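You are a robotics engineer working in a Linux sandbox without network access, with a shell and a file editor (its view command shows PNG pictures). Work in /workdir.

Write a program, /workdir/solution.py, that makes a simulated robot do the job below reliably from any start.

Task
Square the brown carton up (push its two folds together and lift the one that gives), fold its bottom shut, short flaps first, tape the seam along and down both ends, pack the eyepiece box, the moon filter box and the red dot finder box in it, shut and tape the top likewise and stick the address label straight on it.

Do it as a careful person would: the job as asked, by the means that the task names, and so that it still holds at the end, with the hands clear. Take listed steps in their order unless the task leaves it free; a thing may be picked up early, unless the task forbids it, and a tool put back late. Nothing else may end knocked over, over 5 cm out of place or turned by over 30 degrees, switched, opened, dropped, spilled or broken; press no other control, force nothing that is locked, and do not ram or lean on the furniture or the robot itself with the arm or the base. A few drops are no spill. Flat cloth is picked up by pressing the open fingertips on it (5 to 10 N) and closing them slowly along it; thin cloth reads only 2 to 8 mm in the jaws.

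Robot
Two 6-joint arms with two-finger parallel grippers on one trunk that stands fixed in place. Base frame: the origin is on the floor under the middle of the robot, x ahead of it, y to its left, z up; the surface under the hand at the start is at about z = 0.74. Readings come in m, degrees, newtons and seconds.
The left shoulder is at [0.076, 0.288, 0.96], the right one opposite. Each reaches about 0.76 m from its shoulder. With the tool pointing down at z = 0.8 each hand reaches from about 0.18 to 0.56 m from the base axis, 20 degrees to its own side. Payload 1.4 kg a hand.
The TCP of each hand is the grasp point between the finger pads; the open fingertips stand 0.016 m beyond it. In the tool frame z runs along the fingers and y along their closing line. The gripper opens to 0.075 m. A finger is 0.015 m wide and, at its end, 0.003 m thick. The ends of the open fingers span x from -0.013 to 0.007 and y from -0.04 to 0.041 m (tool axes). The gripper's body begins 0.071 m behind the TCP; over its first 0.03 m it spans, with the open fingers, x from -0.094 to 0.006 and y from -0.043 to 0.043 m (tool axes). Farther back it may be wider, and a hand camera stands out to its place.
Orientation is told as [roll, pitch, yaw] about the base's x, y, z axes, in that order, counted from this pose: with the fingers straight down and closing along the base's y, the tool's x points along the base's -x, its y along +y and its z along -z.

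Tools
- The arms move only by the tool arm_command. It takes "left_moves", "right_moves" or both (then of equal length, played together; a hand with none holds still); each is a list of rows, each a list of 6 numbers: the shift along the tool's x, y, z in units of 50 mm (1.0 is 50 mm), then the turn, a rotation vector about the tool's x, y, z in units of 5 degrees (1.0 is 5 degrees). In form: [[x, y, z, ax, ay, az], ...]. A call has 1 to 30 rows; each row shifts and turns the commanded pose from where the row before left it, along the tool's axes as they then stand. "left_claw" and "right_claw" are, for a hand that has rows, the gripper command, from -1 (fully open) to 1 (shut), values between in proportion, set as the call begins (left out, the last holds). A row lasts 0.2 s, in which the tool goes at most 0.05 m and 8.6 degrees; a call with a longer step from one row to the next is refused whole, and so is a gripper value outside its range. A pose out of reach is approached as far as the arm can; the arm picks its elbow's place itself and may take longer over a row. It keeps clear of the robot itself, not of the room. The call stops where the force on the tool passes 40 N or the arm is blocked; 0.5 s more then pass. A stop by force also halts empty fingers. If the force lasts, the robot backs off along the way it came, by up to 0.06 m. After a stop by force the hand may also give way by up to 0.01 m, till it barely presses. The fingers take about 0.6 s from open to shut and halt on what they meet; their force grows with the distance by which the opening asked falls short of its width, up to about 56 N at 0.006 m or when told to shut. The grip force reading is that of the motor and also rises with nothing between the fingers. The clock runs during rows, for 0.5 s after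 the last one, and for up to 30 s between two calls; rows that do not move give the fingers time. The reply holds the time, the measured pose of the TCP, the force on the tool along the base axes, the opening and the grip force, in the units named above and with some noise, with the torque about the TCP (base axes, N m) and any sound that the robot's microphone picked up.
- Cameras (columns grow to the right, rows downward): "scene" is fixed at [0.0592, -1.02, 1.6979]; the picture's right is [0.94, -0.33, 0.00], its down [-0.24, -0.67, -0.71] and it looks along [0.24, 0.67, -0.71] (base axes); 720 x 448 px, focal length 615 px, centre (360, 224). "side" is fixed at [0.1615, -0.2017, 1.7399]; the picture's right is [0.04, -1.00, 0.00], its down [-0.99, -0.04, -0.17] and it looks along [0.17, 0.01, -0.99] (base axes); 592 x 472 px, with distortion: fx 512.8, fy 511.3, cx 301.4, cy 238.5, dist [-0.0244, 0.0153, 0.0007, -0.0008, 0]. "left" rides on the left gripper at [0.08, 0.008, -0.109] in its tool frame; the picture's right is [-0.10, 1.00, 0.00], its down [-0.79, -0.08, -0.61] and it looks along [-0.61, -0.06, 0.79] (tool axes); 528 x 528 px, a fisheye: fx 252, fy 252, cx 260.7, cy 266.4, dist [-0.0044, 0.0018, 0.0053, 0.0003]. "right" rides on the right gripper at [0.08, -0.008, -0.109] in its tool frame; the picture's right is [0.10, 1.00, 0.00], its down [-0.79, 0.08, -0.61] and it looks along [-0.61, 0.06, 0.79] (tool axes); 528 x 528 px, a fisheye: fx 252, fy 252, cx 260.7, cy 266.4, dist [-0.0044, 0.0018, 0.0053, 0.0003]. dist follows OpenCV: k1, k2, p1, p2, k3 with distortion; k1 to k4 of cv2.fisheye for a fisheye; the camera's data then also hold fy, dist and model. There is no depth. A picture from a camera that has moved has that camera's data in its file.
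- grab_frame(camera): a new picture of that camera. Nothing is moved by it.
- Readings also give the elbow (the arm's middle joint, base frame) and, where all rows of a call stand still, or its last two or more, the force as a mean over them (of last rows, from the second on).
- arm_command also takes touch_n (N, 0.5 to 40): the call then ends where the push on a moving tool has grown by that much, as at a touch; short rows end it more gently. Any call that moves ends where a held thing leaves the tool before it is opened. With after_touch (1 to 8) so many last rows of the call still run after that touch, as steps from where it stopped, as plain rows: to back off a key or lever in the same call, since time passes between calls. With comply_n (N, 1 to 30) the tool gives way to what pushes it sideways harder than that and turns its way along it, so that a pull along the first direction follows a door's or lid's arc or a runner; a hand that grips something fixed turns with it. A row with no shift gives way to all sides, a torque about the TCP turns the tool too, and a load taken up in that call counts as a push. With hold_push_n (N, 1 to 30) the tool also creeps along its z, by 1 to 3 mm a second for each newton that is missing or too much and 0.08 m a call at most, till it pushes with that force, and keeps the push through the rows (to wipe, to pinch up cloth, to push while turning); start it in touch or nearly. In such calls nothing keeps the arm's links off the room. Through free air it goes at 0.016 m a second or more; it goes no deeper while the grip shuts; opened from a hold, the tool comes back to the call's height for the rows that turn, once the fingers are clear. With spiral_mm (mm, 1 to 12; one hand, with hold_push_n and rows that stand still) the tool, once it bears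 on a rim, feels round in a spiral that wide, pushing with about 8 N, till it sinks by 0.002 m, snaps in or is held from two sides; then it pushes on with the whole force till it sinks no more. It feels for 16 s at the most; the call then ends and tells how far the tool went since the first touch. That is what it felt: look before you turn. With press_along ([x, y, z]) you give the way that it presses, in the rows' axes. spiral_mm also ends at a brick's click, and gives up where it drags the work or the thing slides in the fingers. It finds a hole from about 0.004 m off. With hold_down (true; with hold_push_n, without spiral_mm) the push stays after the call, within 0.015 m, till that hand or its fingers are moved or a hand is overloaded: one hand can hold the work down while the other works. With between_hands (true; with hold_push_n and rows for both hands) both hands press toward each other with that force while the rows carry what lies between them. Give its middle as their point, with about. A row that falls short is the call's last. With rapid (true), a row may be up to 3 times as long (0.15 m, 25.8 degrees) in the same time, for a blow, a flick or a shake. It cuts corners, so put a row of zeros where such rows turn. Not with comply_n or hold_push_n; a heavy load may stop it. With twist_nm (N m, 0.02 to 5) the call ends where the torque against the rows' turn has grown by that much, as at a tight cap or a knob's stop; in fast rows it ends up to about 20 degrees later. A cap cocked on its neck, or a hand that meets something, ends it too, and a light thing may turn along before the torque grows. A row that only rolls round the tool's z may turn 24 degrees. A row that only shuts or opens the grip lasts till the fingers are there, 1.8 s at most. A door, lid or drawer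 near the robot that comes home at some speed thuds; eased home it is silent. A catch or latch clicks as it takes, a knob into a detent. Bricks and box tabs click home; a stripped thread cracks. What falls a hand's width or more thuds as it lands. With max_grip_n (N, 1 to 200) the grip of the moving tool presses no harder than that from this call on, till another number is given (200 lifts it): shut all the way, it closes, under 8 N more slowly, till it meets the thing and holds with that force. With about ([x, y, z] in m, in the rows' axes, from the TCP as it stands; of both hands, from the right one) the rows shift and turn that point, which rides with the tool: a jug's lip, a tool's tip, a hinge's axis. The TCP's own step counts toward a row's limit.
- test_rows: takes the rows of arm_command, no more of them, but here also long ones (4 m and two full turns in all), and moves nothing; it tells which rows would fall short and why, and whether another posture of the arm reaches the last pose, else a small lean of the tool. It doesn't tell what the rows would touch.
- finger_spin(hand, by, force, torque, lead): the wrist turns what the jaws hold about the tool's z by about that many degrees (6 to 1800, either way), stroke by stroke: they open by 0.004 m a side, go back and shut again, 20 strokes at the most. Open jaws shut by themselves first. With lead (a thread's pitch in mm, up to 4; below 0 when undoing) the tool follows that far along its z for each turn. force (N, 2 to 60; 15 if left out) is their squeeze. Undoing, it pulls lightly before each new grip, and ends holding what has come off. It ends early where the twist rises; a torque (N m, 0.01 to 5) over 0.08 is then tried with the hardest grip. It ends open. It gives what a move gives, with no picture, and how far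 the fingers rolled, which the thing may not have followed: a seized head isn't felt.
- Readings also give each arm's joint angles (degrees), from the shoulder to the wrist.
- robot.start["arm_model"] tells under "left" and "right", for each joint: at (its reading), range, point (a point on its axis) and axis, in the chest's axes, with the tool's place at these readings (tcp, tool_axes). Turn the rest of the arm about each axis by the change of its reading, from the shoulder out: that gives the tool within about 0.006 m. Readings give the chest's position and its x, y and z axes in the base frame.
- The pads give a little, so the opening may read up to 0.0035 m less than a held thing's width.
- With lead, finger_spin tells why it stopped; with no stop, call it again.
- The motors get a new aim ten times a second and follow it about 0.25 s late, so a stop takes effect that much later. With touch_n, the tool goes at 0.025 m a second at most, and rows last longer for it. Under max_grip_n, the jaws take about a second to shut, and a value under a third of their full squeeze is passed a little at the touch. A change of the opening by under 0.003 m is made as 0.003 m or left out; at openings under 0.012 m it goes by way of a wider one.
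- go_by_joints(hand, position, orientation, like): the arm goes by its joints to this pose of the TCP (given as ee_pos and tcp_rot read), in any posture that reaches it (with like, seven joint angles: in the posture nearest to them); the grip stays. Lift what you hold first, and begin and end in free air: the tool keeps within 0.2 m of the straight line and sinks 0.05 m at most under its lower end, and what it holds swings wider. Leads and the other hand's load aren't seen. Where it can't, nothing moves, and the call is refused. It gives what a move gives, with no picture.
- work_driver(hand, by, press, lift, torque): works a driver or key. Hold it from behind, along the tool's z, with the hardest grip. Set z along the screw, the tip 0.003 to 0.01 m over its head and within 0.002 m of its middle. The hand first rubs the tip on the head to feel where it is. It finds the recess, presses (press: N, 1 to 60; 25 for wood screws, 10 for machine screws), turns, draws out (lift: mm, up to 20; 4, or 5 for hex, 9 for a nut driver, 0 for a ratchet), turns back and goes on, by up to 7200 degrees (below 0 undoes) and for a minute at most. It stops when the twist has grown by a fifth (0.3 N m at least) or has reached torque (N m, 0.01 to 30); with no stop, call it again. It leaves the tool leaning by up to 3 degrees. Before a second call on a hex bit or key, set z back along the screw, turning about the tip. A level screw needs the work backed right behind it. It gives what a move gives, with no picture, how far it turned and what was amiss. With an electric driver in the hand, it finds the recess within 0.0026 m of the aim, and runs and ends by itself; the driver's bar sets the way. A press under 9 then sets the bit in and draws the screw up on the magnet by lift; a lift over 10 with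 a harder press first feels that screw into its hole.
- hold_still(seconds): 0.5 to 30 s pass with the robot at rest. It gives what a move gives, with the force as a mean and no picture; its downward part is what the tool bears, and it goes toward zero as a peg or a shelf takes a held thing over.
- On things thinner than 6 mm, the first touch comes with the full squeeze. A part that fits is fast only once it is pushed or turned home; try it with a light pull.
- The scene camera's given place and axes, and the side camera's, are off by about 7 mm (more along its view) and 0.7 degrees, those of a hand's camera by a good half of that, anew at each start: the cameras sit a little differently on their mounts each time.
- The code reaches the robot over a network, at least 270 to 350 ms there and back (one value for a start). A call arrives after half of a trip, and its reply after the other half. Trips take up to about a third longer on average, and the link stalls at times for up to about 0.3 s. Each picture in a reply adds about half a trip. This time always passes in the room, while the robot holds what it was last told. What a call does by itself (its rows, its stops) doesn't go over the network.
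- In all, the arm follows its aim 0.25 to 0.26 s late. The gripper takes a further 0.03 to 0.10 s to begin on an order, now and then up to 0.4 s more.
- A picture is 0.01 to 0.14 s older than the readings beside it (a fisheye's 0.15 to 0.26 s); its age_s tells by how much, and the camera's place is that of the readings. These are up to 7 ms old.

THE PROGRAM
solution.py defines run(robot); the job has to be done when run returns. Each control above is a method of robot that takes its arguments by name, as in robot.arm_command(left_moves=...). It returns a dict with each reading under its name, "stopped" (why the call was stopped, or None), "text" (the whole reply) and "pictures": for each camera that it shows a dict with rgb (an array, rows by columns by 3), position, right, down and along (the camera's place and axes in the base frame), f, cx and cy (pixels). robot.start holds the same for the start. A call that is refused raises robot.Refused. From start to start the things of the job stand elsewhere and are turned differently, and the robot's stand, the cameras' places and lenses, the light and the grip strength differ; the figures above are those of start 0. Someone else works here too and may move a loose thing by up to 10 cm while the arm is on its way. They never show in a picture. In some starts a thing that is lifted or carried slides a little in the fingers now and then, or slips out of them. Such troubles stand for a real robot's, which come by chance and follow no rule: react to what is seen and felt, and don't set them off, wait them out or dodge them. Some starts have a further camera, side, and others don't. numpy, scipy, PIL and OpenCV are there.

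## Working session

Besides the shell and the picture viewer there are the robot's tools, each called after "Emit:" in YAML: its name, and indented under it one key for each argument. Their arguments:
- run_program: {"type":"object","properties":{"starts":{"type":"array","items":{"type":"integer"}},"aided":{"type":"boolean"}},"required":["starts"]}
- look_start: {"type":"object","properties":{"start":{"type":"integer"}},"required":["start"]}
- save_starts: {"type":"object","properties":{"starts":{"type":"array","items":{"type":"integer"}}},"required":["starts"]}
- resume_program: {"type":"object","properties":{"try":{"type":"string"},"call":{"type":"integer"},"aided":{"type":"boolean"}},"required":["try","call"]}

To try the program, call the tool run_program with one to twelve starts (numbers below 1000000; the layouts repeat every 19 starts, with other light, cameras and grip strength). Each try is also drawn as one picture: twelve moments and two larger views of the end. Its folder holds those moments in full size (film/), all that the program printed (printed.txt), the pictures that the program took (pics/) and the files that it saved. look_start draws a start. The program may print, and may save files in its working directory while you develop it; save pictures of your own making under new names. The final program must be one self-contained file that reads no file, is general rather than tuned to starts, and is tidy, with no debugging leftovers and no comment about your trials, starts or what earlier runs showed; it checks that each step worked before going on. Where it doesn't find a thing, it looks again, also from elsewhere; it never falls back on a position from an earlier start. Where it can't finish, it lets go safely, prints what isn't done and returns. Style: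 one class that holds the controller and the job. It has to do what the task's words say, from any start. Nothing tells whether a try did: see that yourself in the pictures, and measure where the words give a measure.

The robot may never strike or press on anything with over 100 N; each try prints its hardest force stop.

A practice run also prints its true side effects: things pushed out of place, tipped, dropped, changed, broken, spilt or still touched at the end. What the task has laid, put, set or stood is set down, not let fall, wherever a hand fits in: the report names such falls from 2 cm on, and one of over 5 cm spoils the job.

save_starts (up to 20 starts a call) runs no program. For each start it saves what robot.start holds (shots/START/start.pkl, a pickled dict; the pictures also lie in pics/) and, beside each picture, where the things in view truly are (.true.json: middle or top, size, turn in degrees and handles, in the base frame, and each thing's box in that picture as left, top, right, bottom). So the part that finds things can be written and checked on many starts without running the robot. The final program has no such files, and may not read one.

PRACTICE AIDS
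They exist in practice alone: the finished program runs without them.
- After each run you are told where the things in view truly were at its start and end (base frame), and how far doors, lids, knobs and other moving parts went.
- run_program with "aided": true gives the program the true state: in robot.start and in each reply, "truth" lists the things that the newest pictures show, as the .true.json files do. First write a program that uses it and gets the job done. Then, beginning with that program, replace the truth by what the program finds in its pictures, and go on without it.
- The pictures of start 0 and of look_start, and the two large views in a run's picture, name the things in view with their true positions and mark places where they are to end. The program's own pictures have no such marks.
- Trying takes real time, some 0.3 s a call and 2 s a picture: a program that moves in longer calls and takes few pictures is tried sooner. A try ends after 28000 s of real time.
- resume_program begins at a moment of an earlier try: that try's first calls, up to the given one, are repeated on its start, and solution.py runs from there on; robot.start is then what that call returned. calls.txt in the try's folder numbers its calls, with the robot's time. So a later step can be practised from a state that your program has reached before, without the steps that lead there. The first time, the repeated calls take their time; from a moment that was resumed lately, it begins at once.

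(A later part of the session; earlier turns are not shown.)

Emit:
run_program:
  starts: [2,3,4,7,11,14]
  aided: true

```text
start 2: the program ran to its end; ended at 244 s after 98 calls; force stops 0; side effects: none; picture: runs/091_start2/film.png
truly, at the start (base frame, m): brown carton middle [0.363, -0.044, 0.742], turned -88.0 degrees; eyepiece box middle [0.427, 0.162, 0.771], turned 168.0 degrees; brown carton inside top [0.318, -0.045, 0.818], turned -88.0 degrees; moon filter box middle [0.358, 0.176, 0.761], turned 168.0 degrees; red dot finder box middle [0.29, 0.19, 0.769], turned 168.0 degrees; address label middle [0.543, 0.246, 0.815], turned -101.0 degrees; brown carton left wall middle [0.362, -0.014, 0.748], turned to 2.0 degrees (shut 90.0, open 0.0); brown carton left bottom flap middle [0.277, -0.016, 0.748], turned to 0.0 degrees (shut 90.0, open 0.0); brown carton front bottom flap middle [0.274, -0.047, 0.742], turned to 0.0 degrees (shut 90.0, open 0.0); goods board middle [0.358, 0.176, 0.744], turned 168.0 degrees; brown carton back wall middle [0.367, -0.194, 0.751], turned to 178.0 degrees (shut 90.0, open 0.0); brown carton back bottom flap middle [0.278, -0.196, 0.751], turned to 0.0 degrees (shut 90.0, open 0.0); brown carton left top flap middle [0.447, -0.011, 0.748], turned to 0.0 degrees (shut 90.0, open 0.0); brown carton front top flap middle [0.452, -0.041, 0.742], turned to 0.0 degrees (shut 90.0, open 0.0); brown carton right wall middle [0.368, -0.224, 0.744], turned to 2.0 degrees (shut 90.0, open 0.0); brown carton right bottom flap middle [0.283, -0.226, 0.744], turned to -0.0 degrees (shut 90.0, open 0.0)
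truly, at the end (base frame, m): eyepiece box middle [0.427, 0.162, 0.771], turned 168.0 degrees; brown carton inside top [0.316, -0.041, 0.818], turned -89.0 degrees; moon filter box middle [0.358, 0.176, 0.761], turned 168.0 degrees; red dot finder box middle [0.29, 0.19, 0.769], turned 168.0 degrees; address label middle [0.543, 0.246, 0.815], turned -101.0 degrees; red tape gun middle [0.421, -0.467, 0.769], turned 69.0 degrees; yellow lead middle [0.563, -0.548, 0.743]; red lead middle [0.563, -0.673, 0.743]; yellow plug middle [0.678, -0.516, 0.747], turned -90.0 degrees; yellow plug middle [0.678, -0.58, 0.747], turned -90.0 degrees; goods board middle [0.358, 0.176, 0.744], turned 168.0 degrees; red plug middle [0.676, -0.641, 0.747], turned -90.0 degrees; brown carton right top flap middle [0.449, -0.219, 0.745], turned to 0.2 degrees (shut 90.0, open 0.0); brown carton right wall middle [0.364, -0.22, 0.744], turned to 2.0 degrees (shut 90.0, open 0.0); green lead middle [0.563, -0.798, 0.743]; red plug middle [0.676, -0.705, 0.747], turned -90.0 degrees
truly, parts that move: brown carton left wall turns from 90 (shut) to 0 (open) degrees: 2 at the start, 2 to 2 on the way, 2 at the end; brown carton left bottom flap turns from 90 (shut) to 0 (open) degrees: 0 at the start, -0.1 to 0 on the way, -0.1 at the end; brown carton front bottom flap turns from 90 (shut) to 0 (open) degrees: 0 at the start, 0 to 0.4 on the way, 0.4 at the end; brown carton back wall turns from 90 (shut) to 0 (open) degrees: 178 at the start, 178 to 178 on the way, 178 at the end; brown carton back bottom flap turns from 90 (shut) to 0 (open) degrees: 0 at the start, 0 to 0.4 on the way, 0.4 at the end; brown carton left top flap turns from 90 (shut) to 0 (open) degrees: 0 at the start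, 0 to 0.1 on the way, 0.1 at the end; brown carton front top flap turns from 90 (shut) to 0 (open) degrees: 0 at the start, 0 to 0.3 on the way, 0.3 at the end; brown carton right wall turns from 90 (shut) to 0 (open) degrees: 2 at the start, 2 to 2 on the way, 2 at the end
taken 0 48 110
0 51 the gun slipped out of the fingers [0.634, -0.399, 0.769] 124.0 0
   at 51
UNFIN salvage 60 627,-398,769 124,0,0
UNFIN   to 79 430,-460,769 70,0,0 cpu 2
taken None 91 234
all done 98 93

start 3: the program ran to its end; ended at 249 s after 106 calls; force stops 0; side effects: none; picture: runs/091_start3/film.png
truly, at the start (base frame, m): brown carton middle [0.39, -0.07, 0.742], turned -90.0 degrees; eyepiece box middle [0.328, 0.115, 0.771], turned 93.0 degrees; brown carton inside top [0.345, -0.07, 0.818], turned -90.0 degrees; moon filter box middle [0.325, 0.185, 0.761], turned 93.0 degrees; red dot finder box middle [0.321, 0.255, 0.769], turned 93.0 degrees; address label middle [0.514, 0.21, 0.815], turned -90.0 degrees; brown carton left bottom flap middle [0.305, -0.04, 0.748], turned to 0.0 degrees (shut 90.0, open 0.0); goods board middle [0.325, 0.185, 0.744], turned 93.0 degrees; brown carton front bottom flap middle [0.301, -0.07, 0.742], turned to 0.0 degrees (shut 90.0, open 0.0); brown carton left wall middle [0.39, -0.04, 0.748], turned to 2.0 degrees (shut 90.0, open 0.0); brown carton back bottom flap middle [0.301, -0.22, 0.751], turned to 0.0 degrees (shut 90.0, open 0.0); brown carton back wall middle [0.39, -0.22, 0.751], turned to 178.0 degrees (shut 90.0, open 0.0); brown carton left top flap middle [0.475, -0.04, 0.748], turned to 0.0 degrees (shut 90.0, open 0.0); label feeder middle [0.54, 0.21, 0.777], turned -90.0 degrees; brown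 carton front top flap middle [0.479, -0.07, 0.742], turned to 0.0 degrees (shut 90.0, open 0.0); brown carton right bottom flap middle [0.305, -0.25, 0.744], turned to -0.0 degrees (shut 90.0, open 0.0)
truly, at the end (base frame, m): eyepiece box middle [0.328, 0.115, 0.771], turned 93.0 degrees; brown carton inside top [0.345, -0.069, 0.819], turned -90.0 degrees; moon filter box middle [0.325, 0.185, 0.761], turned 93.0 degrees; red dot finder box middle [0.321, 0.255, 0.769], turned 93.0 degrees; address label middle [0.514, 0.21, 0.815], turned -90.0 degrees; red tape gun middle [0.464, -0.512, 0.771], turned 26.0 degrees; yellow lead middle [0.564, -0.551, 0.743]; red lead middle [0.563, -0.673, 0.743]; yellow plug middle [0.679, -0.58, 0.747], turned -89.0 degrees; yellow plug middle [0.678, -0.516, 0.747], turned -90.0 degrees; red plug middle [0.676, -0.641, 0.747], turned -90.0 degrees; green lead middle [0.563, -0.798, 0.743]; goods board middle [0.325, 0.185, 0.744], turned 93.0 degrees; red plug middle [0.676, -0.705, 0.747], turned -90.0 degrees; brown carton right wall middle [0.39, -0.249, 0.744], turned to 2.0 degrees (shut 90.0, open 0.0); brown carton right top flap middle [0.475, -0.249, 0.744], turned to -0.0 degrees (shut 90.0, open 0.0)
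truly, parts that move: brown carton left bottom flap turns from 90 (shut) to 0 (open) degrees: 0 at the start, 0 to 0.2 on the way, 0.2 at the end; brown carton front bottom flap turns from 90 (shut) to 0 (open) degrees: 0 at the start, 0 to 0 on the way, 0 at the end; brown carton left wall turns from 90 (shut) to 0 (open) degrees: 2 at the start, 2 to 2 on the way, 2 at the end; brown carton back bottom flap turns from 90 (shut) to 0 (open) degrees: 0 at the start, 0 to 0.2 on the way, 0.2 at the end; brown carton back wall turns from 90 (shut) to 0 (open) degrees: 178 at the start, 178 to 178 on the way, 178 at the end; brown carton left top flap turns from 90 (shut) to 0 (open) degrees: 0 at the start, -0.9 to 0 on the way, -0.9 at the end; brown carton front top flap turns from 90 (shut) to 0 (open) degrees: 0 at the start, 0 to 1 on the way, 1 at the end; brown carton right bottom flap turns from 90 (shut) to 0 (open) degrees: -0 at the start, -0 to -0 on the way, 0 at the end
taken 1 47 114
1 52 the gun slipped out of the fingers [0.506, -0.298, 0.796] 133.0 91
   at 52
UNFIN salvage 61 508,-295,790 132,-23,-88
UNFIN   to 86 460,-490,769 50,0,0 cpu 11
taken None 98 237
all done 106 88

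start 4: the program ran to its end; ended at 364 s after 146 calls; force stops 0; side effects: none; picture: runs/091_start4/film.png
truly, at the start (base frame, m): brown carton middle [0.44, -0.12, 0.742], turned -90.0 degrees; eyepiece box middle [0.439, 0.325, 0.771], turned -99.0 degrees; brown carton inside top [0.395, -0.12, 0.818], turned -90.0 degrees; moon filter box middle [0.428, 0.256, 0.761], turned -99.0 degrees; red dot finder box middle [0.417, 0.187, 0.769], turned -99.0 degrees; address label middle [0.564, 0.16, 0.815], turned -90.0 degrees; brown carton left bottom flap middle [0.355, -0.09, 0.748], turned to 0.0 degrees (shut 90.0, open 0.0); brown carton front bottom flap middle [0.351, -0.12, 0.742], turned to 0.0 degrees (shut 90.0, open 0.0); goods board middle [0.428, 0.256, 0.744], turned -99.0 degrees; brown carton left wall middle [0.44, -0.09, 0.748], turned to 2.0 degrees (shut 90.0, open 0.0); brown carton back bottom flap middle [0.351, -0.27, 0.751], turned to 0.0 degrees (shut 90.0, open 0.0); brown carton right bottom flap middle [0.355, -0.3, 0.744], turned to -0.0 degrees (shut 90.0, open 0.0); brown carton back wall middle [0.44, -0.27, 0.751], turned to 178.0 degrees (shut 90.0, open 0.0); brown carton left top flap middle [0.525, -0.09, 0.748], turned to 0.0 degrees (shut 90.0, open 0.0); brown carton front top flap middle [0.529, -0.12, 0.742], turned to 0.0 degrees (shut 90.0, open 0.0); brown carton right wall middle [0.44, -0.3, 0.744], turned to 2.0 degrees (shut 90.0, open 0.0)
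truly, at the end (base frame, m): eyepiece box middle [0.439, 0.325, 0.771], turned -99.0 degrees; brown carton inside top [0.394, -0.119, 0.819], turned -90.0 degrees; moon filter box middle [0.428, 0.256, 0.761], turned -99.0 degrees; red dot finder box middle [0.417, 0.187, 0.769], turned -99.0 degrees; address label middle [0.564, 0.16, 0.815], turned -90.0 degrees; red tape gun middle [0.49, -0.554, 0.769], turned 39.0 degrees; yellow lead middle [0.613, -0.598, 0.743]; red lead middle [0.613, -0.723, 0.743]; yellow plug middle [0.728, -0.63, 0.747], turned -90.0 degrees; yellow plug middle [0.728, -0.566, 0.747], turned -90.0 degrees; red plug middle [0.726, -0.691, 0.747], turned -90.0 degrees; green lead middle [0.613, -0.848, 0.743]; goods board middle [0.428, 0.256, 0.744], turned -99.0 degrees; brown carton right wall middle [0.439, -0.299, 0.744], turned to 2.0 degrees (shut 90.0, open 0.0); red plug middle [0.726, -0.755, 0.747], turned -90.0 degrees; brown carton right top flap middle [0.524, -0.298, 0.744], turned to -0.0 degrees (shut 90.0, open 0.0)
truly, parts that move: brown carton left bottom flap turns from 90 (shut) to 0 (open) degrees: 0 at the start, 0 to 0.3 on the way, 0.3 at the end; brown carton front bottom flap turns from 90 (shut) to 0 (open) degrees: 0 at the start, 0 to 0 on the way, -0 at the end; brown carton left wall turns from 90 (shut) to 0 (open) degrees: 2 at the start, 2 to 2 on the way, 2 at the end; brown carton back bottom flap turns from 90 (shut) to 0 (open) degrees: 0 at the start, 0 to 0.1 on the way, 0.1 at the end; brown carton right bottom flap turns from 90 (shut) to 0 (open) degrees: -0 at the start, -0 to -0 on the way, 0 at the end; brown carton back wall turns from 90 (shut) to 0 (open) degrees: 178 at the start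, 178 to 178 on the way, 178 at the end; brown carton left top flap turns from 90 (shut) to 0 (open) degrees: 0 at the start, 0 to 0.1 on the way, 0.1 at the end; brown carton front top flap turns from 90 (shut) to 0 (open) degrees: 0 at the start, 0 to 0.3 on the way, 0.3 at the end
taken 0 49 100
0 52 the gun slipped out of the fingers [0.618, -0.429, 0.789] 137.0 90
   at 52
UNFIN salvage 61 615,-428,789 137,-22,-89
UNFIN   to 87 430,-490,769 70,0,0 cpu 3
UNFIN salvage 94 370,-493,792 81,-21,-90
UNFIN   to 119 460,-520,769 50,0,0 cpu 13
taken None 138 353
all done 146 152

start 7: the program ran to its end; ended at 290 s after 129 calls; force stops 0; side effects: none; picture: runs/091_start7/film.png
truly, at the start (base frame, m): brown carton middle [0.497, -0.099, 0.742], turned -75.0 degrees; eyepiece box middle [0.462, 0.297, 0.771], turned -101.0 degrees; brown carton inside top [0.454, -0.111, 0.818], turned -75.0 degrees; moon filter box middle [0.449, 0.228, 0.761], turned -101.0 degrees; red dot finder box middle [0.436, 0.159, 0.769], turned -101.0 degrees; address label middle [0.611, 0.138, 0.815], turned -60.0 degrees; brown carton left bottom flap middle [0.407, -0.092, 0.748], turned to 0.0 degrees (shut 90.0, open 0.0); brown carton front bottom flap middle [0.411, -0.122, 0.742], turned to 0.0 degrees (shut 90.0, open 0.0); brown carton left wall middle [0.489, -0.07, 0.748], turned to 2.0 degrees (shut 90.0, open 0.0); goods board middle [0.449, 0.228, 0.744], turned -101.0 degrees; brown carton back bottom flap middle [0.449, -0.267, 0.751], turned to 0.0 degrees (shut 90.0, open 0.0); brown carton right bottom flap middle [0.461, -0.295, 0.744], turned to -0.0 degrees (shut 90.0, open 0.0); brown carton back wall middle [0.535, -0.244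, 0.751], turned to 178.0 degrees (shut 90.0, open 0.0); brown carton left top flap middle [0.571, -0.048, 0.748], turned to 0.0 degrees (shut 90.0, open 0.0); brown carton front top flap middle [0.583, -0.076, 0.742], turned to 0.0 degrees (shut 90.0, open 0.0); brown carton right wall middle [0.543, -0.273, 0.744], turned to 2.0 degrees (shut 90.0, open 0.0)
truly, at the end (base frame, m): eyepiece box middle [0.462, 0.297, 0.771], turned -101.0 degrees; brown carton inside top [0.455, -0.11, 0.818], turned -75.0 degrees; moon filter box middle [0.449, 0.228, 0.761], turned -101.0 degrees; red dot finder box middle [0.436, 0.159, 0.769], turned -101.0 degrees; address label middle [0.611, 0.138, 0.815], turned -60.0 degrees; red tape gun middle [0.458, -0.487, 0.769], turned 53.0 degrees; brown carton right bottom flap middle [0.461, -0.294, 0.745], turned to 0.7 degrees (shut 90.0, open 0.0); brown carton back bottom flap middle [0.45, -0.266, 0.751], turned to -0.3 degrees (shut 90.0, open 0.0); brown carton right wall middle [0.543, -0.273, 0.744], turned to 2.0 degrees (shut 90.0, open 0.0); yellow lead middle [0.713, -0.648, 0.743]; goods board middle [0.449, 0.228, 0.744], turned -101.0 degrees; brown carton back wall middle [0.536, -0.244, 0.751], turned to 178.0 degrees (shut 90.0, open 0.0); brown carton right top flap middle [0.625, -0.252, 0.744], turned to 0.1 degrees (shut 90.0, open 0.0); red lead middle [0.713, -0.773, 0.743]; brown carton back top flap middle [0.622, -0.221, 0.751], turned to 0.1 degrees (shut 90.0, open 0.0); yellow plug middle [0.827, -0.616, 0.747], turned -90.0 degrees
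truly, parts that move: brown carton left bottom flap turns from 90 (shut) to 0 (open) degrees: 0 at the start, -0.1 to 0.1 on the way, -0.1 at the end; brown carton front bottom flap turns from 90 (shut) to 0 (open) degrees: 0 at the start, 0 to 0.5 on the way, 0.5 at the end; brown carton left wall turns from 90 (shut) to 0 (open) degrees: 2 at the start, 2 to 2 on the way, 2 at the end; brown carton back bottom flap turns from 90 (shut) to 0 (open) degrees: 0 at the start, -0.3 to 0.1 on the way, -0.3 at the end; brown carton right bottom flap turns from 90 (shut) to 0 (open) degrees: -0 at the start, -0 to 0.7 on the way, 0.7 at the end; brown carton back wall turns from 90 (shut) to 0 (open) degrees: 178 at the start, 178 to 178 on the way, 178 at the end; brown carton left top flap turns from 90 (shut) to 0 (open) degrees: 0 at the start, 0 to 0.1 on the way, 0.1 at the end; brown carton front top flap turns from 90 (shut) to 0 (open) degrees: 0 at the start, 0 to 0.1 on the way, 0 at the end
taken 1 51 88
1 57 the gun slipped out of the fingers [0.581, -0.333, 0.796] 139.0 91
   at 57
UNFIN salvage 66 582,-335,790 138,-21,-91
None 78 the fingers missed the gun [0.572, -0.385, 0.773] 166.0 6
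   at 78
UNFIN salvage 87 567,-384,769 166,0,0
UNFIN   to 106 460,-490,769 50,0,0 cpu 1
taken None 122 280
all done 129 105

start 11: the program crashed; ended at 197 s after 87 calls; force stops 0; side effects: parcel gun is still touched; picture: runs/091_start11/film.png
truly, at the start (base frame, m): eyepiece box middle [0.49, 0.174, 0.771], turned 156.0 degrees; brown carton inside top [0.487, -0.081, 0.818], turned -95.0 degrees; moon filter box middle [0.426, 0.203, 0.761], turned 156.0 degrees; red dot finder box middle [0.362, 0.232, 0.769], turned 156.0 degrees; address label middle [0.611, 0.18, 0.815], turned -111.0 degrees; goods board middle [0.426, 0.203, 0.744], turned 156.0 degrees; brown carton front bottom flap middle [0.443, -0.077, 0.742], turned to 0.0 degrees (shut 90.0, open 0.0); brown carton left bottom flap middle [0.449, -0.047, 0.748], turned to 0.0 degrees (shut 90.0, open 0.0); brown carton back bottom flap middle [0.431, -0.227, 0.751], turned to 0.0 degrees (shut 90.0, open 0.0); brown carton right bottom flap middle [0.432, -0.257, 0.744], turned to -0.0 degrees (shut 90.0, open 0.0); brown carton left wall middle [0.534, -0.054, 0.748], turned to 2.0 degrees (shut 90.0, open 0.0); brown carton back wall middle [0.519, -0.234, 0.751], turned to 178.0 degrees (shut 90.0, open 0.0); brown carton right wall middle [0.517, -0.264, 0.744], turned to 2.0 degrees (shut 90.0, open 0.0); label feeder middle [0.635, 0.171, 0.777], turned -111.0 degrees
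truly, at the end (base frame, m): eyepiece box middle [0.49, 0.174, 0.771], turned 156.0 degrees; brown carton inside top [0.487, -0.081, 0.818], turned -95.0 degrees; moon filter box middle [0.426, 0.203, 0.761], turned 156.0 degrees; red dot finder box middle [0.362, 0.232, 0.769], turned 156.0 degrees; address label middle [0.611, 0.18, 0.815], turned -111.0 degrees; red tape gun middle [0.534, -0.32, 0.884], turned 150.0 degrees; brown carton right wall middle [0.517, -0.264, 0.744], turned to 2.0 degrees (shut 90.0, open 0.0); brown carton back wall middle [0.519, -0.234, 0.751], turned to 178.0 degrees (shut 90.0, open 0.0); brown carton right bottom flap middle [0.432, -0.257, 0.744], turned to 0.0 degrees (shut 90.0, open 0.0); brown carton back bottom flap middle [0.431, -0.226, 0.751], turned to 0.0 degrees (shut 90.0, open 0.0); brown carton right top flap middle [0.602, -0.27, 0.744], turned to 0.1 degrees (shut 90.0, open 0.0); brown carton back top flap middle [0.608, -0.241, 0.751], turned to 0.0 degrees (shut 90.0, open 0.0); brown carton front bottom flap middle [0.443, -0.077, 0.742], turned to 0.1 degrees (shut 90.0, open 0.0); brown carton front top flap middle [0.62, -0.091, 0.742], turned to 0.1 degrees (shut 90.0, open 0.0); brown carton left wall middle [0.534, -0.054, 0.748], turned to 2.0 degrees (shut 90.0, open 0.0); brown carton left bottom flap middle [0.449, -0.047, 0.748], turned to 0.1 degrees (shut 90.0, open 0.0)
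truly, parts that move: brown carton front bottom flap turns from 90 (shut) to 0 (open) degrees: 0 at the start, 0 to 0.1 on the way, 0.1 at the end; brown carton left bottom flap turns from 90 (shut) to 0 (open) degrees: 0 at the start, 0 to 0.1 on the way, 0.1 at the end; brown carton back bottom flap turns from 90 (shut) to 0 (open) degrees: 0 at the start, 0 to 0 on the way, 0 at the end; brown carton right bottom flap turns from 90 (shut) to 0 (open) degrees: -0 at the start, -0 to -0 on the way, 0 at the end; brown carton left wall turns from 90 (shut) to 0 (open) degrees: 2 at the start, 2 to 2 on the way, 2 at the end; brown carton back wall turns from 90 (shut) to 0 (open) degrees: 178 at the start, 178 to 178 on the way, 178 at the end; brown carton right wall turns from 90 (shut) to 0 (open) degrees: 2 at the start, 2 to 2 on the way, 2 at the end; brown carton right top flap turns from 90 (shut) to 0 (open) degrees: -0 at the start, -0 to 0.1 on the way, 0.1 at the end
taken 1 52 106
1 57 the gun slipped out of the fingers [0.55, -0.304, 0.797] 150.0 92
   at 57
UNFIN salvage 66 552,-302,790 149,-22,-91
None 77 no free way was found for the hands [0.553, -0.318, 0.856] 149.0 101
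   at 77
Traceback (most recent call last):
  File "/workdir/dev/devjob.py", line 112, in find
    try: return super().find(name,hand)
                ~~~~~~~~~~~~^^^^^^^^^^^
  File "/workdir/dev/job.py", line 1701, in find
    thing, spread = self.things[name], ON_TABLE + (0, 0, 0.004 * (name in GOODS and len(sides) > 1), 0)
                    ~~~~~~~~~~~^^^^^^
KeyError: 'gun'

During handling of the above exception, another exception occurred:

Traceback (most recent call last):
  File "solution.py", line 18, in run
    try: hang(j,k); break
         ~~~~^^^^^
  File "solution.py", line 5, in hang
    sight=j.find_gun()
  File "/workdir/dev/job.py", line 2331, in find_gun
    sight, gun = self.find("gun", RIGHT), self.things["gun"]
                 ~~~~~~~~~^^^^^^^^^^^^^^
  File "/workdir/dev/devjob.py", line 113, in find
    finally: s.cmp('find',name); s.save()
             ~~~~~^^^^^^^^^^^^^
  File "/workdir/dev/devjob.py", line 127, in cmp
    t=s.things[name]; T=s.T.get({'gun':'red tape gun','feeder':'address label'}.get(name,name))
      ~~~~~~~~^^^^^^
KeyError: 'gun'

start 14: the program ran to its end; ended at 222 s after 97 calls; force stops 0; side effects: none; picture: runs/091_start14/film.png
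truly, at the start (base frame, m): brown carton middle [0.34, -0.12, 0.742], turned -90.0 degrees; eyepiece box middle [0.376, 0.163, 0.771], turned 178.0 degrees; brown carton inside top [0.295, -0.12, 0.818], turned -90.0 degrees; moon filter box middle [0.306, 0.165, 0.761], turned 178.0 degrees; red dot finder box middle [0.236, 0.167, 0.769], turned 178.0 degrees; address label middle [0.464, 0.16, 0.815], turned -90.0 degrees; brown carton left wall middle [0.34, -0.09, 0.748], turned to 2.0 degrees (shut 90.0, open 0.0); brown carton left bottom flap middle [0.255, -0.09, 0.748], turned to 0.0 degrees (shut 90.0, open 0.0); brown carton front bottom flap middle [0.251, -0.12, 0.742], turned to 0.0 degrees (shut 90.0, open 0.0); brown carton left top flap middle [0.425, -0.09, 0.748], turned to 0.0 degrees (shut 90.0, open 0.0); brown carton front top flap middle [0.429, -0.12, 0.742], turned to 0.0 degrees (shut 90.0, open 0.0); brown carton back wall middle [0.34, -0.27, 0.751], turned to 178.0 degrees (shut 90.0, open 0.0); brown carton back bottom flap middle [0.251, -0.27, 0.751], turned to 0.0 degrees (shut 90.0, open 0.0); goods board middle [0.306, 0.165, 0.744], turned 178.0 degrees; brown carton back top flap middle [0.429, -0.27, 0.751], turned to 0.0 degrees (shut 90.0, open 0.0); brown carton right wall middle [0.34, -0.3, 0.744], turned to 2.0 degrees (shut 90.0, open 0.0)
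truly, at the end (base frame, m): eyepiece box middle [0.376, 0.163, 0.771], turned 178.0 degrees; brown carton inside top [0.289, -0.108, 0.819], turned -95.0 degrees; moon filter box middle [0.306, 0.165, 0.761], turned 178.0 degrees; red dot finder box middle [0.236, 0.167, 0.769], turned 178.0 degrees; address label middle [0.464, 0.16, 0.815], turned -90.0 degrees; red tape gun middle [0.385, -0.521, 0.769], turned 50.0 degrees; yellow lead middle [0.513, -0.598, 0.743]; red lead middle [0.513, -0.723, 0.743]; yellow plug middle [0.627, -0.566, 0.747], turned -90.0 degrees; yellow plug middle [0.627, -0.63, 0.747], turned -90.0 degrees; brown carton right top flap middle [0.402, -0.299, 0.744], turned to -0.3 degrees (shut 90.0, open 0.0); brown carton right wall middle [0.318, -0.292, 0.744], turned to 2.0 degrees (shut 90.0, open 0.0); red plug middle [0.626, -0.691, 0.747], turned -90.0 degrees; goods board middle [0.306, 0.165, 0.744], turned 178.0 degrees; brown carton back top flap middle [0.409, -0.269, 0.751], turned to 0.8 degrees (shut 90.0, open 0.0); brown carton back wall middle [0.32, -0.262, 0.751], turned to 178.0 degrees (shut 90.0, open 0.0)
truly, parts that move: brown carton left wall turns from 90 (shut) to 0 (open) degrees: 2 at the start, 2 to 2 on the way, 2 at the end; brown carton left bottom flap turns from 90 (shut) to 0 (open) degrees: 0 at the start, 0 to 0 on the way, 0 at the end; brown carton front bottom flap turns from 90 (shut) to 0 (open) degrees: 0 at the start, 0 to 0.2 on the way, 0.2 at the end; brown carton left top flap turns from 90 (shut) to 0 (open) degrees: 0 at the start, -0.2 to 0 on the way, -0.2 at the end; brown carton front top flap turns from 90 (shut) to 0 (open) degrees: 0 at the start, 0 to 0.5 on the way, 0.5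 at the end; brown carton back wall turns from 90 (shut) to 0 (open) degrees: 178 at the start, 178 to 178 on the way, 178 at the end; brown carton back bottom flap turns from 90 (shut) to 0 (open) degrees: 0 at the start, -0.1 to 0 on the way, -0.1 at the end; brown carton back top flap turns from 90 (shut) to 0 (open) degrees: 0 at the start, 0 to 0.8 on the way, 0.8 at the end
taken 0 49 110
0 52 the gun slipped out of the fingers [0.565, -0.409, 0.769] 149.0 0
   at 52
UNFIN salvage 61 563,-409,769 147,0,0
UNFIN   to 79 400,-520,769 50,0,0 cpu 2
taken None 91 213
all done 97 77
```

```bash
cd /workdir && cp /tmp/sol_090.py solution.py; for d in runs/091_start*; do echo "-- $d"; grep "DROP\|  find\|tip_ov |\|stayed False" $d/trace.txt | sed 's/|l [^|]*|/|/' | cut -c1-130 | sed -n '/DROP/,$p'; done
```

```text
-- runs/091_start11
DROP
  find 66 gun sc32 at 552,-302,790 y149 err 2,2,-7 y-0.7
-- runs/091_start14
DROP
  find 61 gun sc65 at 563,-409,769 y147 err -2,0,0 y-1.8
  find 82 gun sc23 at 392,-520,769 y51 err -0,3,0 y0.6
-- runs/091_start2
DROP
  find 60 gun sc23 at 627,-398,769 y124 err -7,1,0 y-0.0
  find 82 gun sc21 at 425,-464,769 y69 err -2,1,0 y0.5
-- runs/091_start3
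DROP
  find 61 gun sc68 at 508,-295,790 y132 err 2,3,-6 y-1.3
  find 81 gun sc31 at 386,-467,790 y67 err 4,3,1 y-1.0
[86] 209 tip_ov |r 419,-456,877 e2,0,-5 F1,-1,-1 w0 G=471,-515,771,26,5 yello=564,-550,743,0,0 yello=678,-580,747,-89,90
  find 89 gun sc26 at 473,-514,769 y25 err 2,1,-2 y-0.5
-- runs/091_start4
DROP
  find 61 gun sc24 at 615,-428,789 y137 err -3,1,-0 y0.3
  find 84 gun sc64 at 351,-488,789 y88 err -2,-1,0 y0.3
[87] 202 tip_ov |r 374,-464,879 e-1,2,-7 F0,-1,-0 w0 G=372,-490,789,81,90
  find 94 gun sc24 at 370,-493,792 y81 err -2,-3,3 y-0.0
  find 114 gun sc25 at 389,-496,789 y69 err -3,2,0 y0.5
[119] 294 tip_ov |r 423,-484,881 e-3,2,-13 F-0,1,-2 w0 G=491,-552,769,39,0
  find 126 gun sc33 at 491,-554,769 y40 err -0,-2,0 y0.6
-- runs/091_start7
DROP
  find 66 gun sc21 at 582,-335,790 y138 err 1,-2,-6 y-0.9
  find 87 gun sc21 at 567,-384,769 y166 err -5,1,-4 y-0.1
  find 109 gun sc16 at 455,-491,769 y53 err -5,1,0 y0.5
```

```bash
cd /workdir && cmp solution.py /tmp/sol_090.py && echo same && wc -l solution.py && grep -n "def let_go" -A60 src/*.py | head -150
```

```text
same
2602 solution.py
src/g_job.py:821:    def let_go(self):
src/g_job.py-822-        """Takes the hands off the work and puts a load back where it came from."""
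src/g_job.py-823-        if not self.withdraw({name: 0.035 * Z - 0.02 * self.arm(name).axes[:, 2] for name in HANDS}):
src/g_job.py-824-            for name in HANDS:
src/g_job.py-825-                any(self.withdraw({name: shift}) for shift in (vec(0.01, 0, 0.04), vec(0.035, 0, 0.03), vec(-0.02, 0, 0.03)))
src/g_job.py-826-        if self.load:
src/g_job.py-827-            self.put(self.load.origin)
src/g_job.py-828-
src/g_job.py-829-    def steps(self):
src/g_job.py-830-        def shutting(end):
src/g_job.py-831-            return [(f"fold the short {end} flaps", self.fold_short_flaps), (f"fold the long {end} flaps", self.fold_long_flaps),
src/g_job.py-832-                    (f"tape the {end}", self.tape)]
src/g_job.py-833-
src/g_job.py-834-        return [("find the things", self.survey), ("square the carton up", self.square),
src/g_job.py-835-                ("stand it bottom up", partial(self.stand_up, self.station, STANDING)), *shutting("bottom"),
src/g_job.py-836-                ("lay it down", self.lay_down), ("stand it on its bottom", partial(self.stand_up, self.packing_place)),
src/g_job.py-837-                *((f"pack the {name}", partial(self.stow, name)) for name in STOWAGE),
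src/g_job.py-838-                *shutting("top"), ("put the tape gun back", self.return_gun), ("stick the label on", self.stick_label),
src/g_job.py-839-                ("check the label", self.check_label), ("take the hands away", partial(self.park, *HANDS))]
src/g_job.py-840-
src/g_job.py-841-    def do(self, words, step):
src/g_job.py-842-        """Tries a step till it works, a few times at most and each time in another way, and says whether it did."""
src/g_job.py-843-        self.failed = ()
src/g_job.py-844-        for attempt in range(7):
src/g_job.py-845-            try:
src/g_job.py-846-                self.begun = ()
src/g_job.py-847-                if self.load:
src/g_job.py-848-                    self.let_go()
src/g_job.py-849-                if attempt and "carton" in self.things:
src/g_job.py-850-                    self.track(self.carton, scans=[(FLAPS + flap, range(-28, 113, 4)) for flap in range(4) if not self.lies()])
src/g_job.py-851-                step()
src/g_job.py-852-                return True
src/g_job.py-853-            except Unfinished as trouble:
src/g_job.py-854-                print(f"Trying to {words}: {trouble}.")
src/g_job.py-855-            self.failed += self.begun
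src/g_job.py-856-            with contextlib.suppress(Unfinished):
src/g_job.py-857-                self.let_go()
src/g_job.py-858-        return False
src/g_job.py-859-
src/g_job.py-860-    def run(self):
src/g_job.py-861-        steps = self.steps()
src/g_job.py-862-        while steps and self.do(*steps[0]):
src/g_job.py-863-            del steps[0]
src/g_job.py-864-        if steps:
src/g_job.py-865-            with contextlib.suppress(Unfinished):
src/g_job.py-866-                self.park(*HANDS)
src/g_job.py-867-            print("Not done: " + "; ".join(words for words, _ in steps) + ".")
src/g_job.py-868-
src/g_job.py-869-
src/g_job.py-870-def run(robot):
src/g_job.py-871-    Job(robot).run()
```

```bash
cd /workdir && grep -n -i -E "trial|start [0-9]|earlier run|debug|open\(|pickle|imwrite|\.save\(|truth|TODO|np\.load|import " solution.py | head -40
```

```text
5:import contextlib
6:import copy
7:import itertools
8:from collections import namedtuple
9:from functools import lru_cache, partial
11:import cv2
12:import numpy as np
13:from scipy.interpolate import interp1d
14:from scipy.sparse.csgraph import dijkstra
15:from scipy.spatial.transform import Rotation, Slerp
```

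```bash
cd /workdir && grep -n "    def " src/f_control.py src/g_job.py src/d_planning.py | cut -c1-150 && grep -n "def put" -A42 src/*.py | cut -c1-190
```

```text
src/f_control.py:22:    def __init__(self, robot):
src/f_control.py:35:    def call(self, control, **arguments):
src/f_control.py:43:    def read_joints(self, name):
src/f_control.py:47:    def joints(self, name):
src/f_control.py:50:    def arm(self, name):
src/f_control.py:53:    def spheres(self, name):
src/f_control.py:56:    def boxes(self, *but):
src/f_control.py:59:    def move(self, paths, speed=FAST, rest=0, **options):
src/f_control.py:95:    def check_hold(self):
src/f_control.py:104:    def routes(self, goals):
src/f_control.py:123:    def travel(self, goals, rest=0):
src/f_control.py:134:    def plan(self, *reaches, but=(), beside=False):
src/f_control.py:142:    def approach(self, reaches, rest=0):
src/f_control.py:149:    def begin(self, *reaches):
src/f_control.py:154:    def where(self, reach, step, flex=0):
src/f_control.py:160:    def follow(self, steps, speed=GENTLE, gain=0.0, rest=0, **options):
src/f_control.py:168:    def close_in(self, steps, speed=GENTLE, within=0.0025, blocked=np.inf):
src/f_control.py:177:    def settle(self, steps, speed=GENTLE):
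src/f_control.py:181:    def feel(self, steps, speed=0.035):
src/f_control.py:188:    def withdraw(self, shifts, speed=0.12):
src/f_control.py:194:    def carry_on(self, reaches, first, last=None, speed=GENTLE, **options):
src/f_control.py:199:    def view(self, camera):
src/f_control.py:205:    def sight(self, views):
src/f_control.py:212:    def face(self, target, sides, away):
src/f_control.py:226:    def look(self, target, sides=SIDES, away=0.21):
src/f_control.py:230:    def glance(self, names=HANDS):
src/f_control.py:233:    def find_things(self, sight):
src/f_control.py:248:    def find_box(sight, name):
src/f_control.py:254:    def find_table(self, sight):
src/f_control.py:261:    def survey(self):
src/f_control.py:284:    def find_carton(self, sight, guesses, spans, scans):
src/f_control.py:299:    def track(self, *guesses, scans=(), instead=None, sides=SIDES, away=0.21):
src/f_control.py:314:    def look_around(self, sight, name, spread):
src/f_control.py:330:    def find(self, name, hand):
src/f_control.py:346:    def aim_at(self, name, reach):
src/f_control.py:359:    def carton(self):
src/f_control.py:363:    def carton(self, carton):
src/g_job.py:4:    def room(self, thing, *but):
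src/g_job.py:8:    def inside_edge(self, thing, along, across):
src/g_job.py:13:    def rated(options, rate, most):
src/g_job.py:22:    def cheapest(self, options, rate, most=25):
src/g_job.py:28:    def least_cost(self, reaches, boxes):
src/g_job.py:32:    def best_way(self, ways, but=("carton",), beside=False):
src/g_job.py:36:    def flat_places(self):
src/g_job.py:43:    def squaring_cost(self, carton, but=("carton",)):
src/g_job.py:52:    def stations(self, height):
src/g_job.py:62:    def station(self, height):
src/g_job.py:65:    def remembered(self, choose, *arguments):
src/g_job.py:74:    def drag(self, target):
src/g_job.py:81:    def push_folds(self, slant):
src/g_job.py:83:        def span():
src/g_job.py:106:    def overbend(self):
src/g_job.py:117:    def make_room(self):
src/g_job.py:129:    def square(self):
src/g_job.py:142:    def swing(self, cartons, pivot, gain=0.0):
src/g_job.py:144:        def span():
src/g_job.py:159:    def shutting_cost(self, carton):
src/g_job.py:171:    def shift(self, target):
src/g_job.py:173:        def poses(share):
src/g_job.py:183:    def bring_to_station(self):
src/g_job.py:193:    def raisings(self, start, end):
src/g_job.py:199:    def raising_cost(self, end, start):
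src/g_job.py:202:    def bring_within_reach(self, end):
src/g_job.py:216:    def pinch(self, *reaches):
src/g_job.py:229:    def stand_up(self, *choice):
src/g_job.py:246:    def lies(self):
src/g_job.py:249:    def lay_down(self):
src/g_job.py:262:        def rate(end):
src/g_job.py:279:    def bend(self, ways, seconds):
src/g_job.py:314:    def grip(self, hand, force=200):
src/g_job.py:321:    def fold(self, flaps, least, seconds):
src/g_job.py:330:    def spread(self):
src/g_job.py:338:    def check_flaps(self, flaps, least):
src/g_job.py:342:    def fold_short_flaps(self):
src/g_job.py:352:    def fold_long_flaps(self):
src/g_job.py:358:    def take(self, name, hand, ways, width, weight=0.0, force=200):
src/g_job.py:376:    def set_down(self, reach, opening):
src/g_job.py:389:    def put(self, target):
src/g_job.py:396:    def park(self, *names):
src/g_job.py:401:    def stowage(self, name):
src/g_job.py:406:    def stowing_costs(self, name, carton):
src/g_job.py:414:    def box_ways(self, boxes, costs):
src/g_job.py:423:    def taking_cost(self, name, boxes, costs, carton):
src/g_job.py:426:    def packing_place(self):
src/g_job.py:436:        def rate(carton):
src/g_job.py:448:    def restage(self, name, costs):
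src/g_job.py:461:    def tip_over(self, reach):
src/g_job.py:466:    def lay_flat(self, name):
src/g_job.py:481:    def lower_in(self, name):
src/g_job.py:500:    def stow(self, name):
src/g_job.py:501:        def place():
src/g_job.py:504:        def inside():
src/g_job.py:524:    def gun_place(self, sight, options, rate):
src/g_job.py:526:        def outline(gun):
src/g_job.py:536:    def gun_rest(self, sight):
src/g_job.py:546:    def gun_aside(self, sight, target):
src/g_job.py:555:    def gun_ways(self, guns, costs):
src/g_job.py:559:    def gun_cost(self, guns, costs):
src/g_job.py:562:    def take_gun(self, costs, *targets):
src/g_job.py:566:    def move_gun(self, target):
src/g_job.py:571:    def salvage_gun(self, sight):
src/g_job.py:573:        def landing(flat):
src/g_job.py:576:        def ways(flat):
src/g_job.py:597:    def find_gun(self):
src/g_job.py:607:    def return_gun(self):
src/g_job.py:615:    def line_up(self, *guns):
src/g_job.py:633:    def roll(self, gun, steps, speed=GENTLE, rest=0):
src/g_job.py:639:    def roll_onto_top(self, gun, below, above, on):
src/g_job.py:653:    def roll_off_top(self, gun, edge):
src/g_job.py:665:    def hold_down(self, reach, step):
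src/g_job.py:670:    def lay_tape(self):
src/g_job.py:710:    def taped(self):
src/g_job.py:724:    def tape(self):
src/g_job.py:740:    def label_place(self, aside):
src/g_job.py:744:    def label_way(self):
src/g_job.py:746:        def rate(option):
src/g_job.py:753:    def label_stayed(self, sight):
src/g_job.py:760:    def peel_label(self, grip):
src/g_job.py:771:    def held(self, hand):
src/g_job.py:776:    def press(self, label, places):
src/g_job.py:782:    def hover_label(self, goal, grip):
src/g_job.py:788:    def stick_label(self):
src/g_job.py:813:    def check_label(self):
src/g_job.py:821:    def let_go(self):
src/g_job.py:829:    def steps(self):
src/g_job.py:830:        def shutting(end):
src/g_job.py:841:    def do(self, words, step):
src/g_job.py:860:    def run(self):
src/d_planning.py:59:    def __init__(self, name, calibration, width=0.0, held=None, weight=0.0):
src/d_planning.py:65:    def set(self, width, held=None, weight=0.0):
src/d_planning.py:68:    def spheres(self, joints):
src/d_planning.py:71:    def order(self, joints):
src/d_planning.py:82:    def __init__(self, hand, steps, offered, dislike=0, at=ZERO, berth=0.012):
src/d_planning.py:87:    def prefer(self, joints):
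src/d_planning.py:92:    def shun(self, failed):
src/d_planning.py:98:    def move_with(self, thing, moved):
src/d_planning.py:104:    def working_point(self, step, axes):
src/d_planning.py:107:    def joints(self, step, axes=None):
src/d_planning.py:118:    def strain(self):
src/d_planning.py:131:    def postures(self, step, axes):
src/d_planning.py:136:    def crowding(self, index, axes, boxes, others):
src/d_planning.py:148:    def choose(self, strain, boxes, others):
src/d_planning.py:190:    def gaps(joints):
src/d_planning.py:194:    def free(joints):
src/g_job.py:389:    def put(self, target):
src/g_job.py-390-        reach = placing(self.hands[self.load.hand], [raised(target, 0.06), raised(target, HOVER)])
src/g_job.py-391-        self.begin(reach)
src/g_job.py-392-        self.close_in({reach: reach.steps[0]})
src/g_job.py-393-        self.carry_on([reach], 1, speed=STEADY)
src/g_job.py-394-        self.set_down(reach, self.load.opening)
src/g_job.py-395-
src/g_job.py-396-    def park(self, *names):
src/g_job.py-397-        self.begin(*self.best_way([[waiting(self.hands[name]) for name in names]], (), len(names) == 1))
src/g_job.py-398-
src/g_job.py-399-    # ------------------------------------------------------------ packing
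src/g_job.py-400-
src/g_job.py-401-    def stowage(self, name):
src/g_job.py-402-        """The place for a box. The second one keeps its distance from where the first has come to lie."""
src/g_job.py-403-        (along, *rest), miss = STOWAGE[name], self.misses[0][0] if len(self.misses) == 1 else 0
src/g_job.py-404-        return along + np.clip(0.7 * miss, -0.007, 0.004), *rest
src/g_job.py-405-
src/g_job.py-406-    def stowing_costs(self, name, carton):
src/g_job.py-407-        """What it costs to stow the box with each of the grips."""
src/g_job.py-408-        box, boxes, costs = Thing(solid, ZERO, shape=self.things[name].state[6:]), self.boxes(name, "carton") + carton.boxes, {}
src/g_job.py-409-        for grip in STOWING_GRIPS:
src/g_job.py-410-            holding = self.hands[LEFT].set(box.state[6] + 0.006, in_tool(box, *box_grip(box, *grip)))
src/g_job.py-411-            costs[grip] = self.rated(stowing(holding, carton, *self.stowage(name)), lambda reach: plan([reach], boxes), 30)[0]
src/g_job.py-412-        return costs
src/g_job.py-413-
src/g_job.py-414-    def box_ways(self, boxes, costs):
src/g_job.py-415-        """Ways to take a box, given in one or more poses, with each of the grips, whose further costs are given."""
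src/g_job.py-416-        (width, _, height), label = boxes[0].state[6:], self.things["feeder"].boxes[0]
src/g_job.py-417-        for slack, tight in ((0.008 + 0.3 * height, 0), (0.012, 2)):
src/g_job.py-418-            hand = self.hands[LEFT].set(width + slack)
src/g_job.py-419-            for (grip, cost), flip in itertools.product(costs.items(), (0, 180)):
src/g_job.py-420-                yield taking(hand, [box.changed(3, box.yaw + flip) for box in boxes], box_grip(boxes[0], *grip),
src/g_job.py-421-                             [label._replace(half=label.half + 0.008 * Z)], cost + tight)
src/g_job.py-422-
src/g_job.py-423-    def taking_cost(self, name, boxes, costs, carton):
src/g_job.py-424-        return self.least_cost(self.box_ways(boxes, costs), self.boxes(name, "carton") + carton.boxes)
src/g_job.py-425-
src/g_job.py-426-    def packing_place(self):
src/g_job.py-427-        """A place for the open carton where the left hand can reach its floor and, if possible, the goods beside it."""
src/g_job.py-428-        station, options = flaps_at(self.cheapest(self.stations(RESTING), lambda _: 0), range(4, 8), 90), []
src/g_job.py-429-        for x, y, yaw in itertools.product(np.arange(0.3, 0.53, 0.02), np.arange(-0.21, 0.02, 0.02), range(105, 156, 10)):
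src/g_job.py-430-            carton = station.changed([0, 1, 3], (x, y, yaw))
src/g_job.py-431-            beyond, overhang = max(np.hypot(x - 0.06, y - 0.3) - 0.49, 0), max(-self.inside_edge(carton, 0.11, 0.08), 0)
```

```bash
cd /workdir && grep -n "no free way" -B45 -A12 src/*.py | cut -c1-200; cat dev/dropper.py | tail -60 | cut -c1-200; ls -d runs/091* tries/091* 2>/dev/null; ls | head -40
```

```text
src/f_control.py-76-        rows = {}
src/f_control.py-77-        for name, arm in poses.items():
src/f_control.py-78-            tcp, axes = interp1d(times, arm.tcp, axis=0)(ticks), Slerp(times, Rotation.from_matrix(arm.axes))(ticks)
src/f_control.py-79-            rows[name] = np.hstack([axes[:-1].inv().apply(np.diff(tcp, axis=0)) / 0.05,
src/f_control.py-80-                                    (axes[:-1].inv() * axes[1:]).as_rotvec(degrees=True) / 5])
src/f_control.py-81-            self.aim[name] = aims[name][-1]
src/f_control.py-82-        for first in range(0, len(ticks) - 1, 30):
src/f_control.py-83-            moves = {f"{name}_moves": rows[name][first:first + 30].tolist() for name in paths}
src/f_control.py-84-            claws = {f"{name}_claw": 1 if self.hands[name].held else 1 - 2 * self.hands[name].width / OPEN for name in paths}
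src/f_control.py-85-            reply = self.call("arm_command", **moves, **claws, **options)
src/f_control.py-86-            ended = reply["stopped"] or "out of reach" in reply["text"]
src/f_control.py-87-            if ended:
src/f_control.py-88-                self.astray.update(HANDS if reply["stopped"] else paths)
src/f_control.py-89-                self.aim.update({name: self.read_joints(name) for name in (HANDS if reply["stopped"] else paths)})
src/f_control.py-90-            self.check_hold()
src/f_control.py-91-            if ended:
src/f_control.py-92-                return False
src/f_control.py-93-        return True
src/f_control.py-94-
src/f_control.py-95-    def check_hold(self):
src/f_control.py-96-        """Ends the step if the load has slipped out of the fingers, and notes that it lies somewhere below them."""
src/f_control.py-97-        if self.load and self.reading[f"{self.load.hand}_grip_width"] < self.hands[self.load.hand].width - 0.008:
src/f_control.py-98-            (name, hand, origin, opening), self.load = self.load, None
src/f_control.py-99-            arm = self.arm(hand)
src/f_control.py-100-            self.things[name] = origin.changed(slice(2), (arm.tcp + arm.axes @ self.hands[hand].held.centre)[:2])
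src/f_control.py-101-            self.hands[hand] = self.hands[hand].set(opening)
src/f_control.py-102-            raise Unfinished(f"the {name} slipped out of the fingers")
src/f_control.py-103-
src/f_control.py-104-    def routes(self, goals):
src/f_control.py-105-        """Moves that bring the hands to their goals through free air: together if they can, else one by one."""
src/f_control.py-106-        boxes = self.boxes()
src/f_control.py-107-        for care, order in itertools.product(((0.025, 0.2), (0.008, 0.22), (0.008, 0.4)), itertools.permutations(goals)):
src/f_control.py-108-            now, paths = {name: self.joints(name) for name in HANDS}, {}
src/f_control.py-109-            for name in order:
src/f_control.py-110-                other = OTHER[name]
src/f_control.py-111-                path = route(self.hands[name], now[name], goals[name], boxes, self.hands[other].spheres(now[other]), *care)
src/f_control.py-112-                if path is None:
src/f_control.py-113-                    break
src/f_control.py-114-                paths[name], now[name] = resampled(path, 30), goals[name]
src/f_control.py-115-            else:
src/f_control.py-116-                if len(paths) == 2:
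src/f_control.py-117-                    gaps = between_spheres(*(self.hands[name].spheres(path) for name, path in paths.items())).min(1)
src/f_control.py-118-                    if gaps.min() > min(0.03, gaps[0] - 0.003, gaps[-1] - 0.003):
src/f_control.py-119-                        return [paths]
src/f_control.py-120-                return [{name: path} for name, path in paths.items()]
src/f_control.py:121:        raise Unfinished("no free way was found for the hands")
src/f_control.py-122-
src/f_control.py-123-    def travel(self, goals, rest=0):
src/f_control.py-124-        for _ in range(3):
src/f_control.py-125-            if all(self.move({name: path[1:] for name, path in paths.items()}, rest=rest) for paths in self.routes(goals)):
src/f_control.py-126-                for name in self.astray & set(goals):  # After a stop the commanded pose is known only roughly.
src/f_control.py-127-                    self.astray.remove(name)
src/f_control.py-128-                    aim = forward(name, self.aim[name])
src/f_control.py-129-                    angles = Rotation.from_matrix(aim.axes @ TOOL_DOWN).as_euler("xyz", degrees=True)
src/f_control.py-130-                    self.call("go_by_joints", hand=name, position=aim.tcp.tolist(), orientation=angles.tolist())
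src/f_control.py-131-                return
src/f_control.py-132-        raise Unfinished("the hands were stopped on their way")
src/f_control.py-133-
import sys; sys.path.insert(0,'/workdir/dev')
from devjob import *
def hang(j,k):
    j.park(LEFT)
    sight=j.find_gun()
    if j.gun_cost([j.things["gun"]], {TAPING_GRIP: 0}) > 8: j.move_gun(j.gun_rest(sight))
    j.take_gun({TAPING_GRIP: 0})
    print('taken',k,j.n,round(j.reading['time']))
    if k is None: j.put(j.load.origin); return
    gun=taping(j.hands,j.carton)[0][0]; j.plan(gun,but=['carton']); j.begin(gun)
    if k%2: j.settle({gun:gun.steps[1]},STEADY)
    j.drop()
def run(robot):
    j=Dev(robot); j.go(0,0)
    j.carton=flaps_at(j.cheapest(j.stations(STANDING),lambda _:0),range(4),90)
    for k in (0,1,None):
        for attempt in range(3):
            try: hang(j,k); break
            except Unfinished as t:
                print(k,j.n,t,j.T['red tape gun']['centre'],j.T['red tape gun']['yaw'],j.T['red tape gun'].get('tilt'))
                with contextlib.suppress(Unfinished): j.let_go()
                if 'slipped' in str(t) and j.__dict__.pop('dropped',0): break
        else: return
    j.return_gun(); j.park(*HANDS); print('all done',j.n,round(time.process_time()-j.t0))
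runs/091_start11
runs/091_start14
runs/091_start2
runs/091_start3
runs/091_start4
runs/091_start7
dev
pics
runs
shots
solution.py
src
start0
tools
v
```

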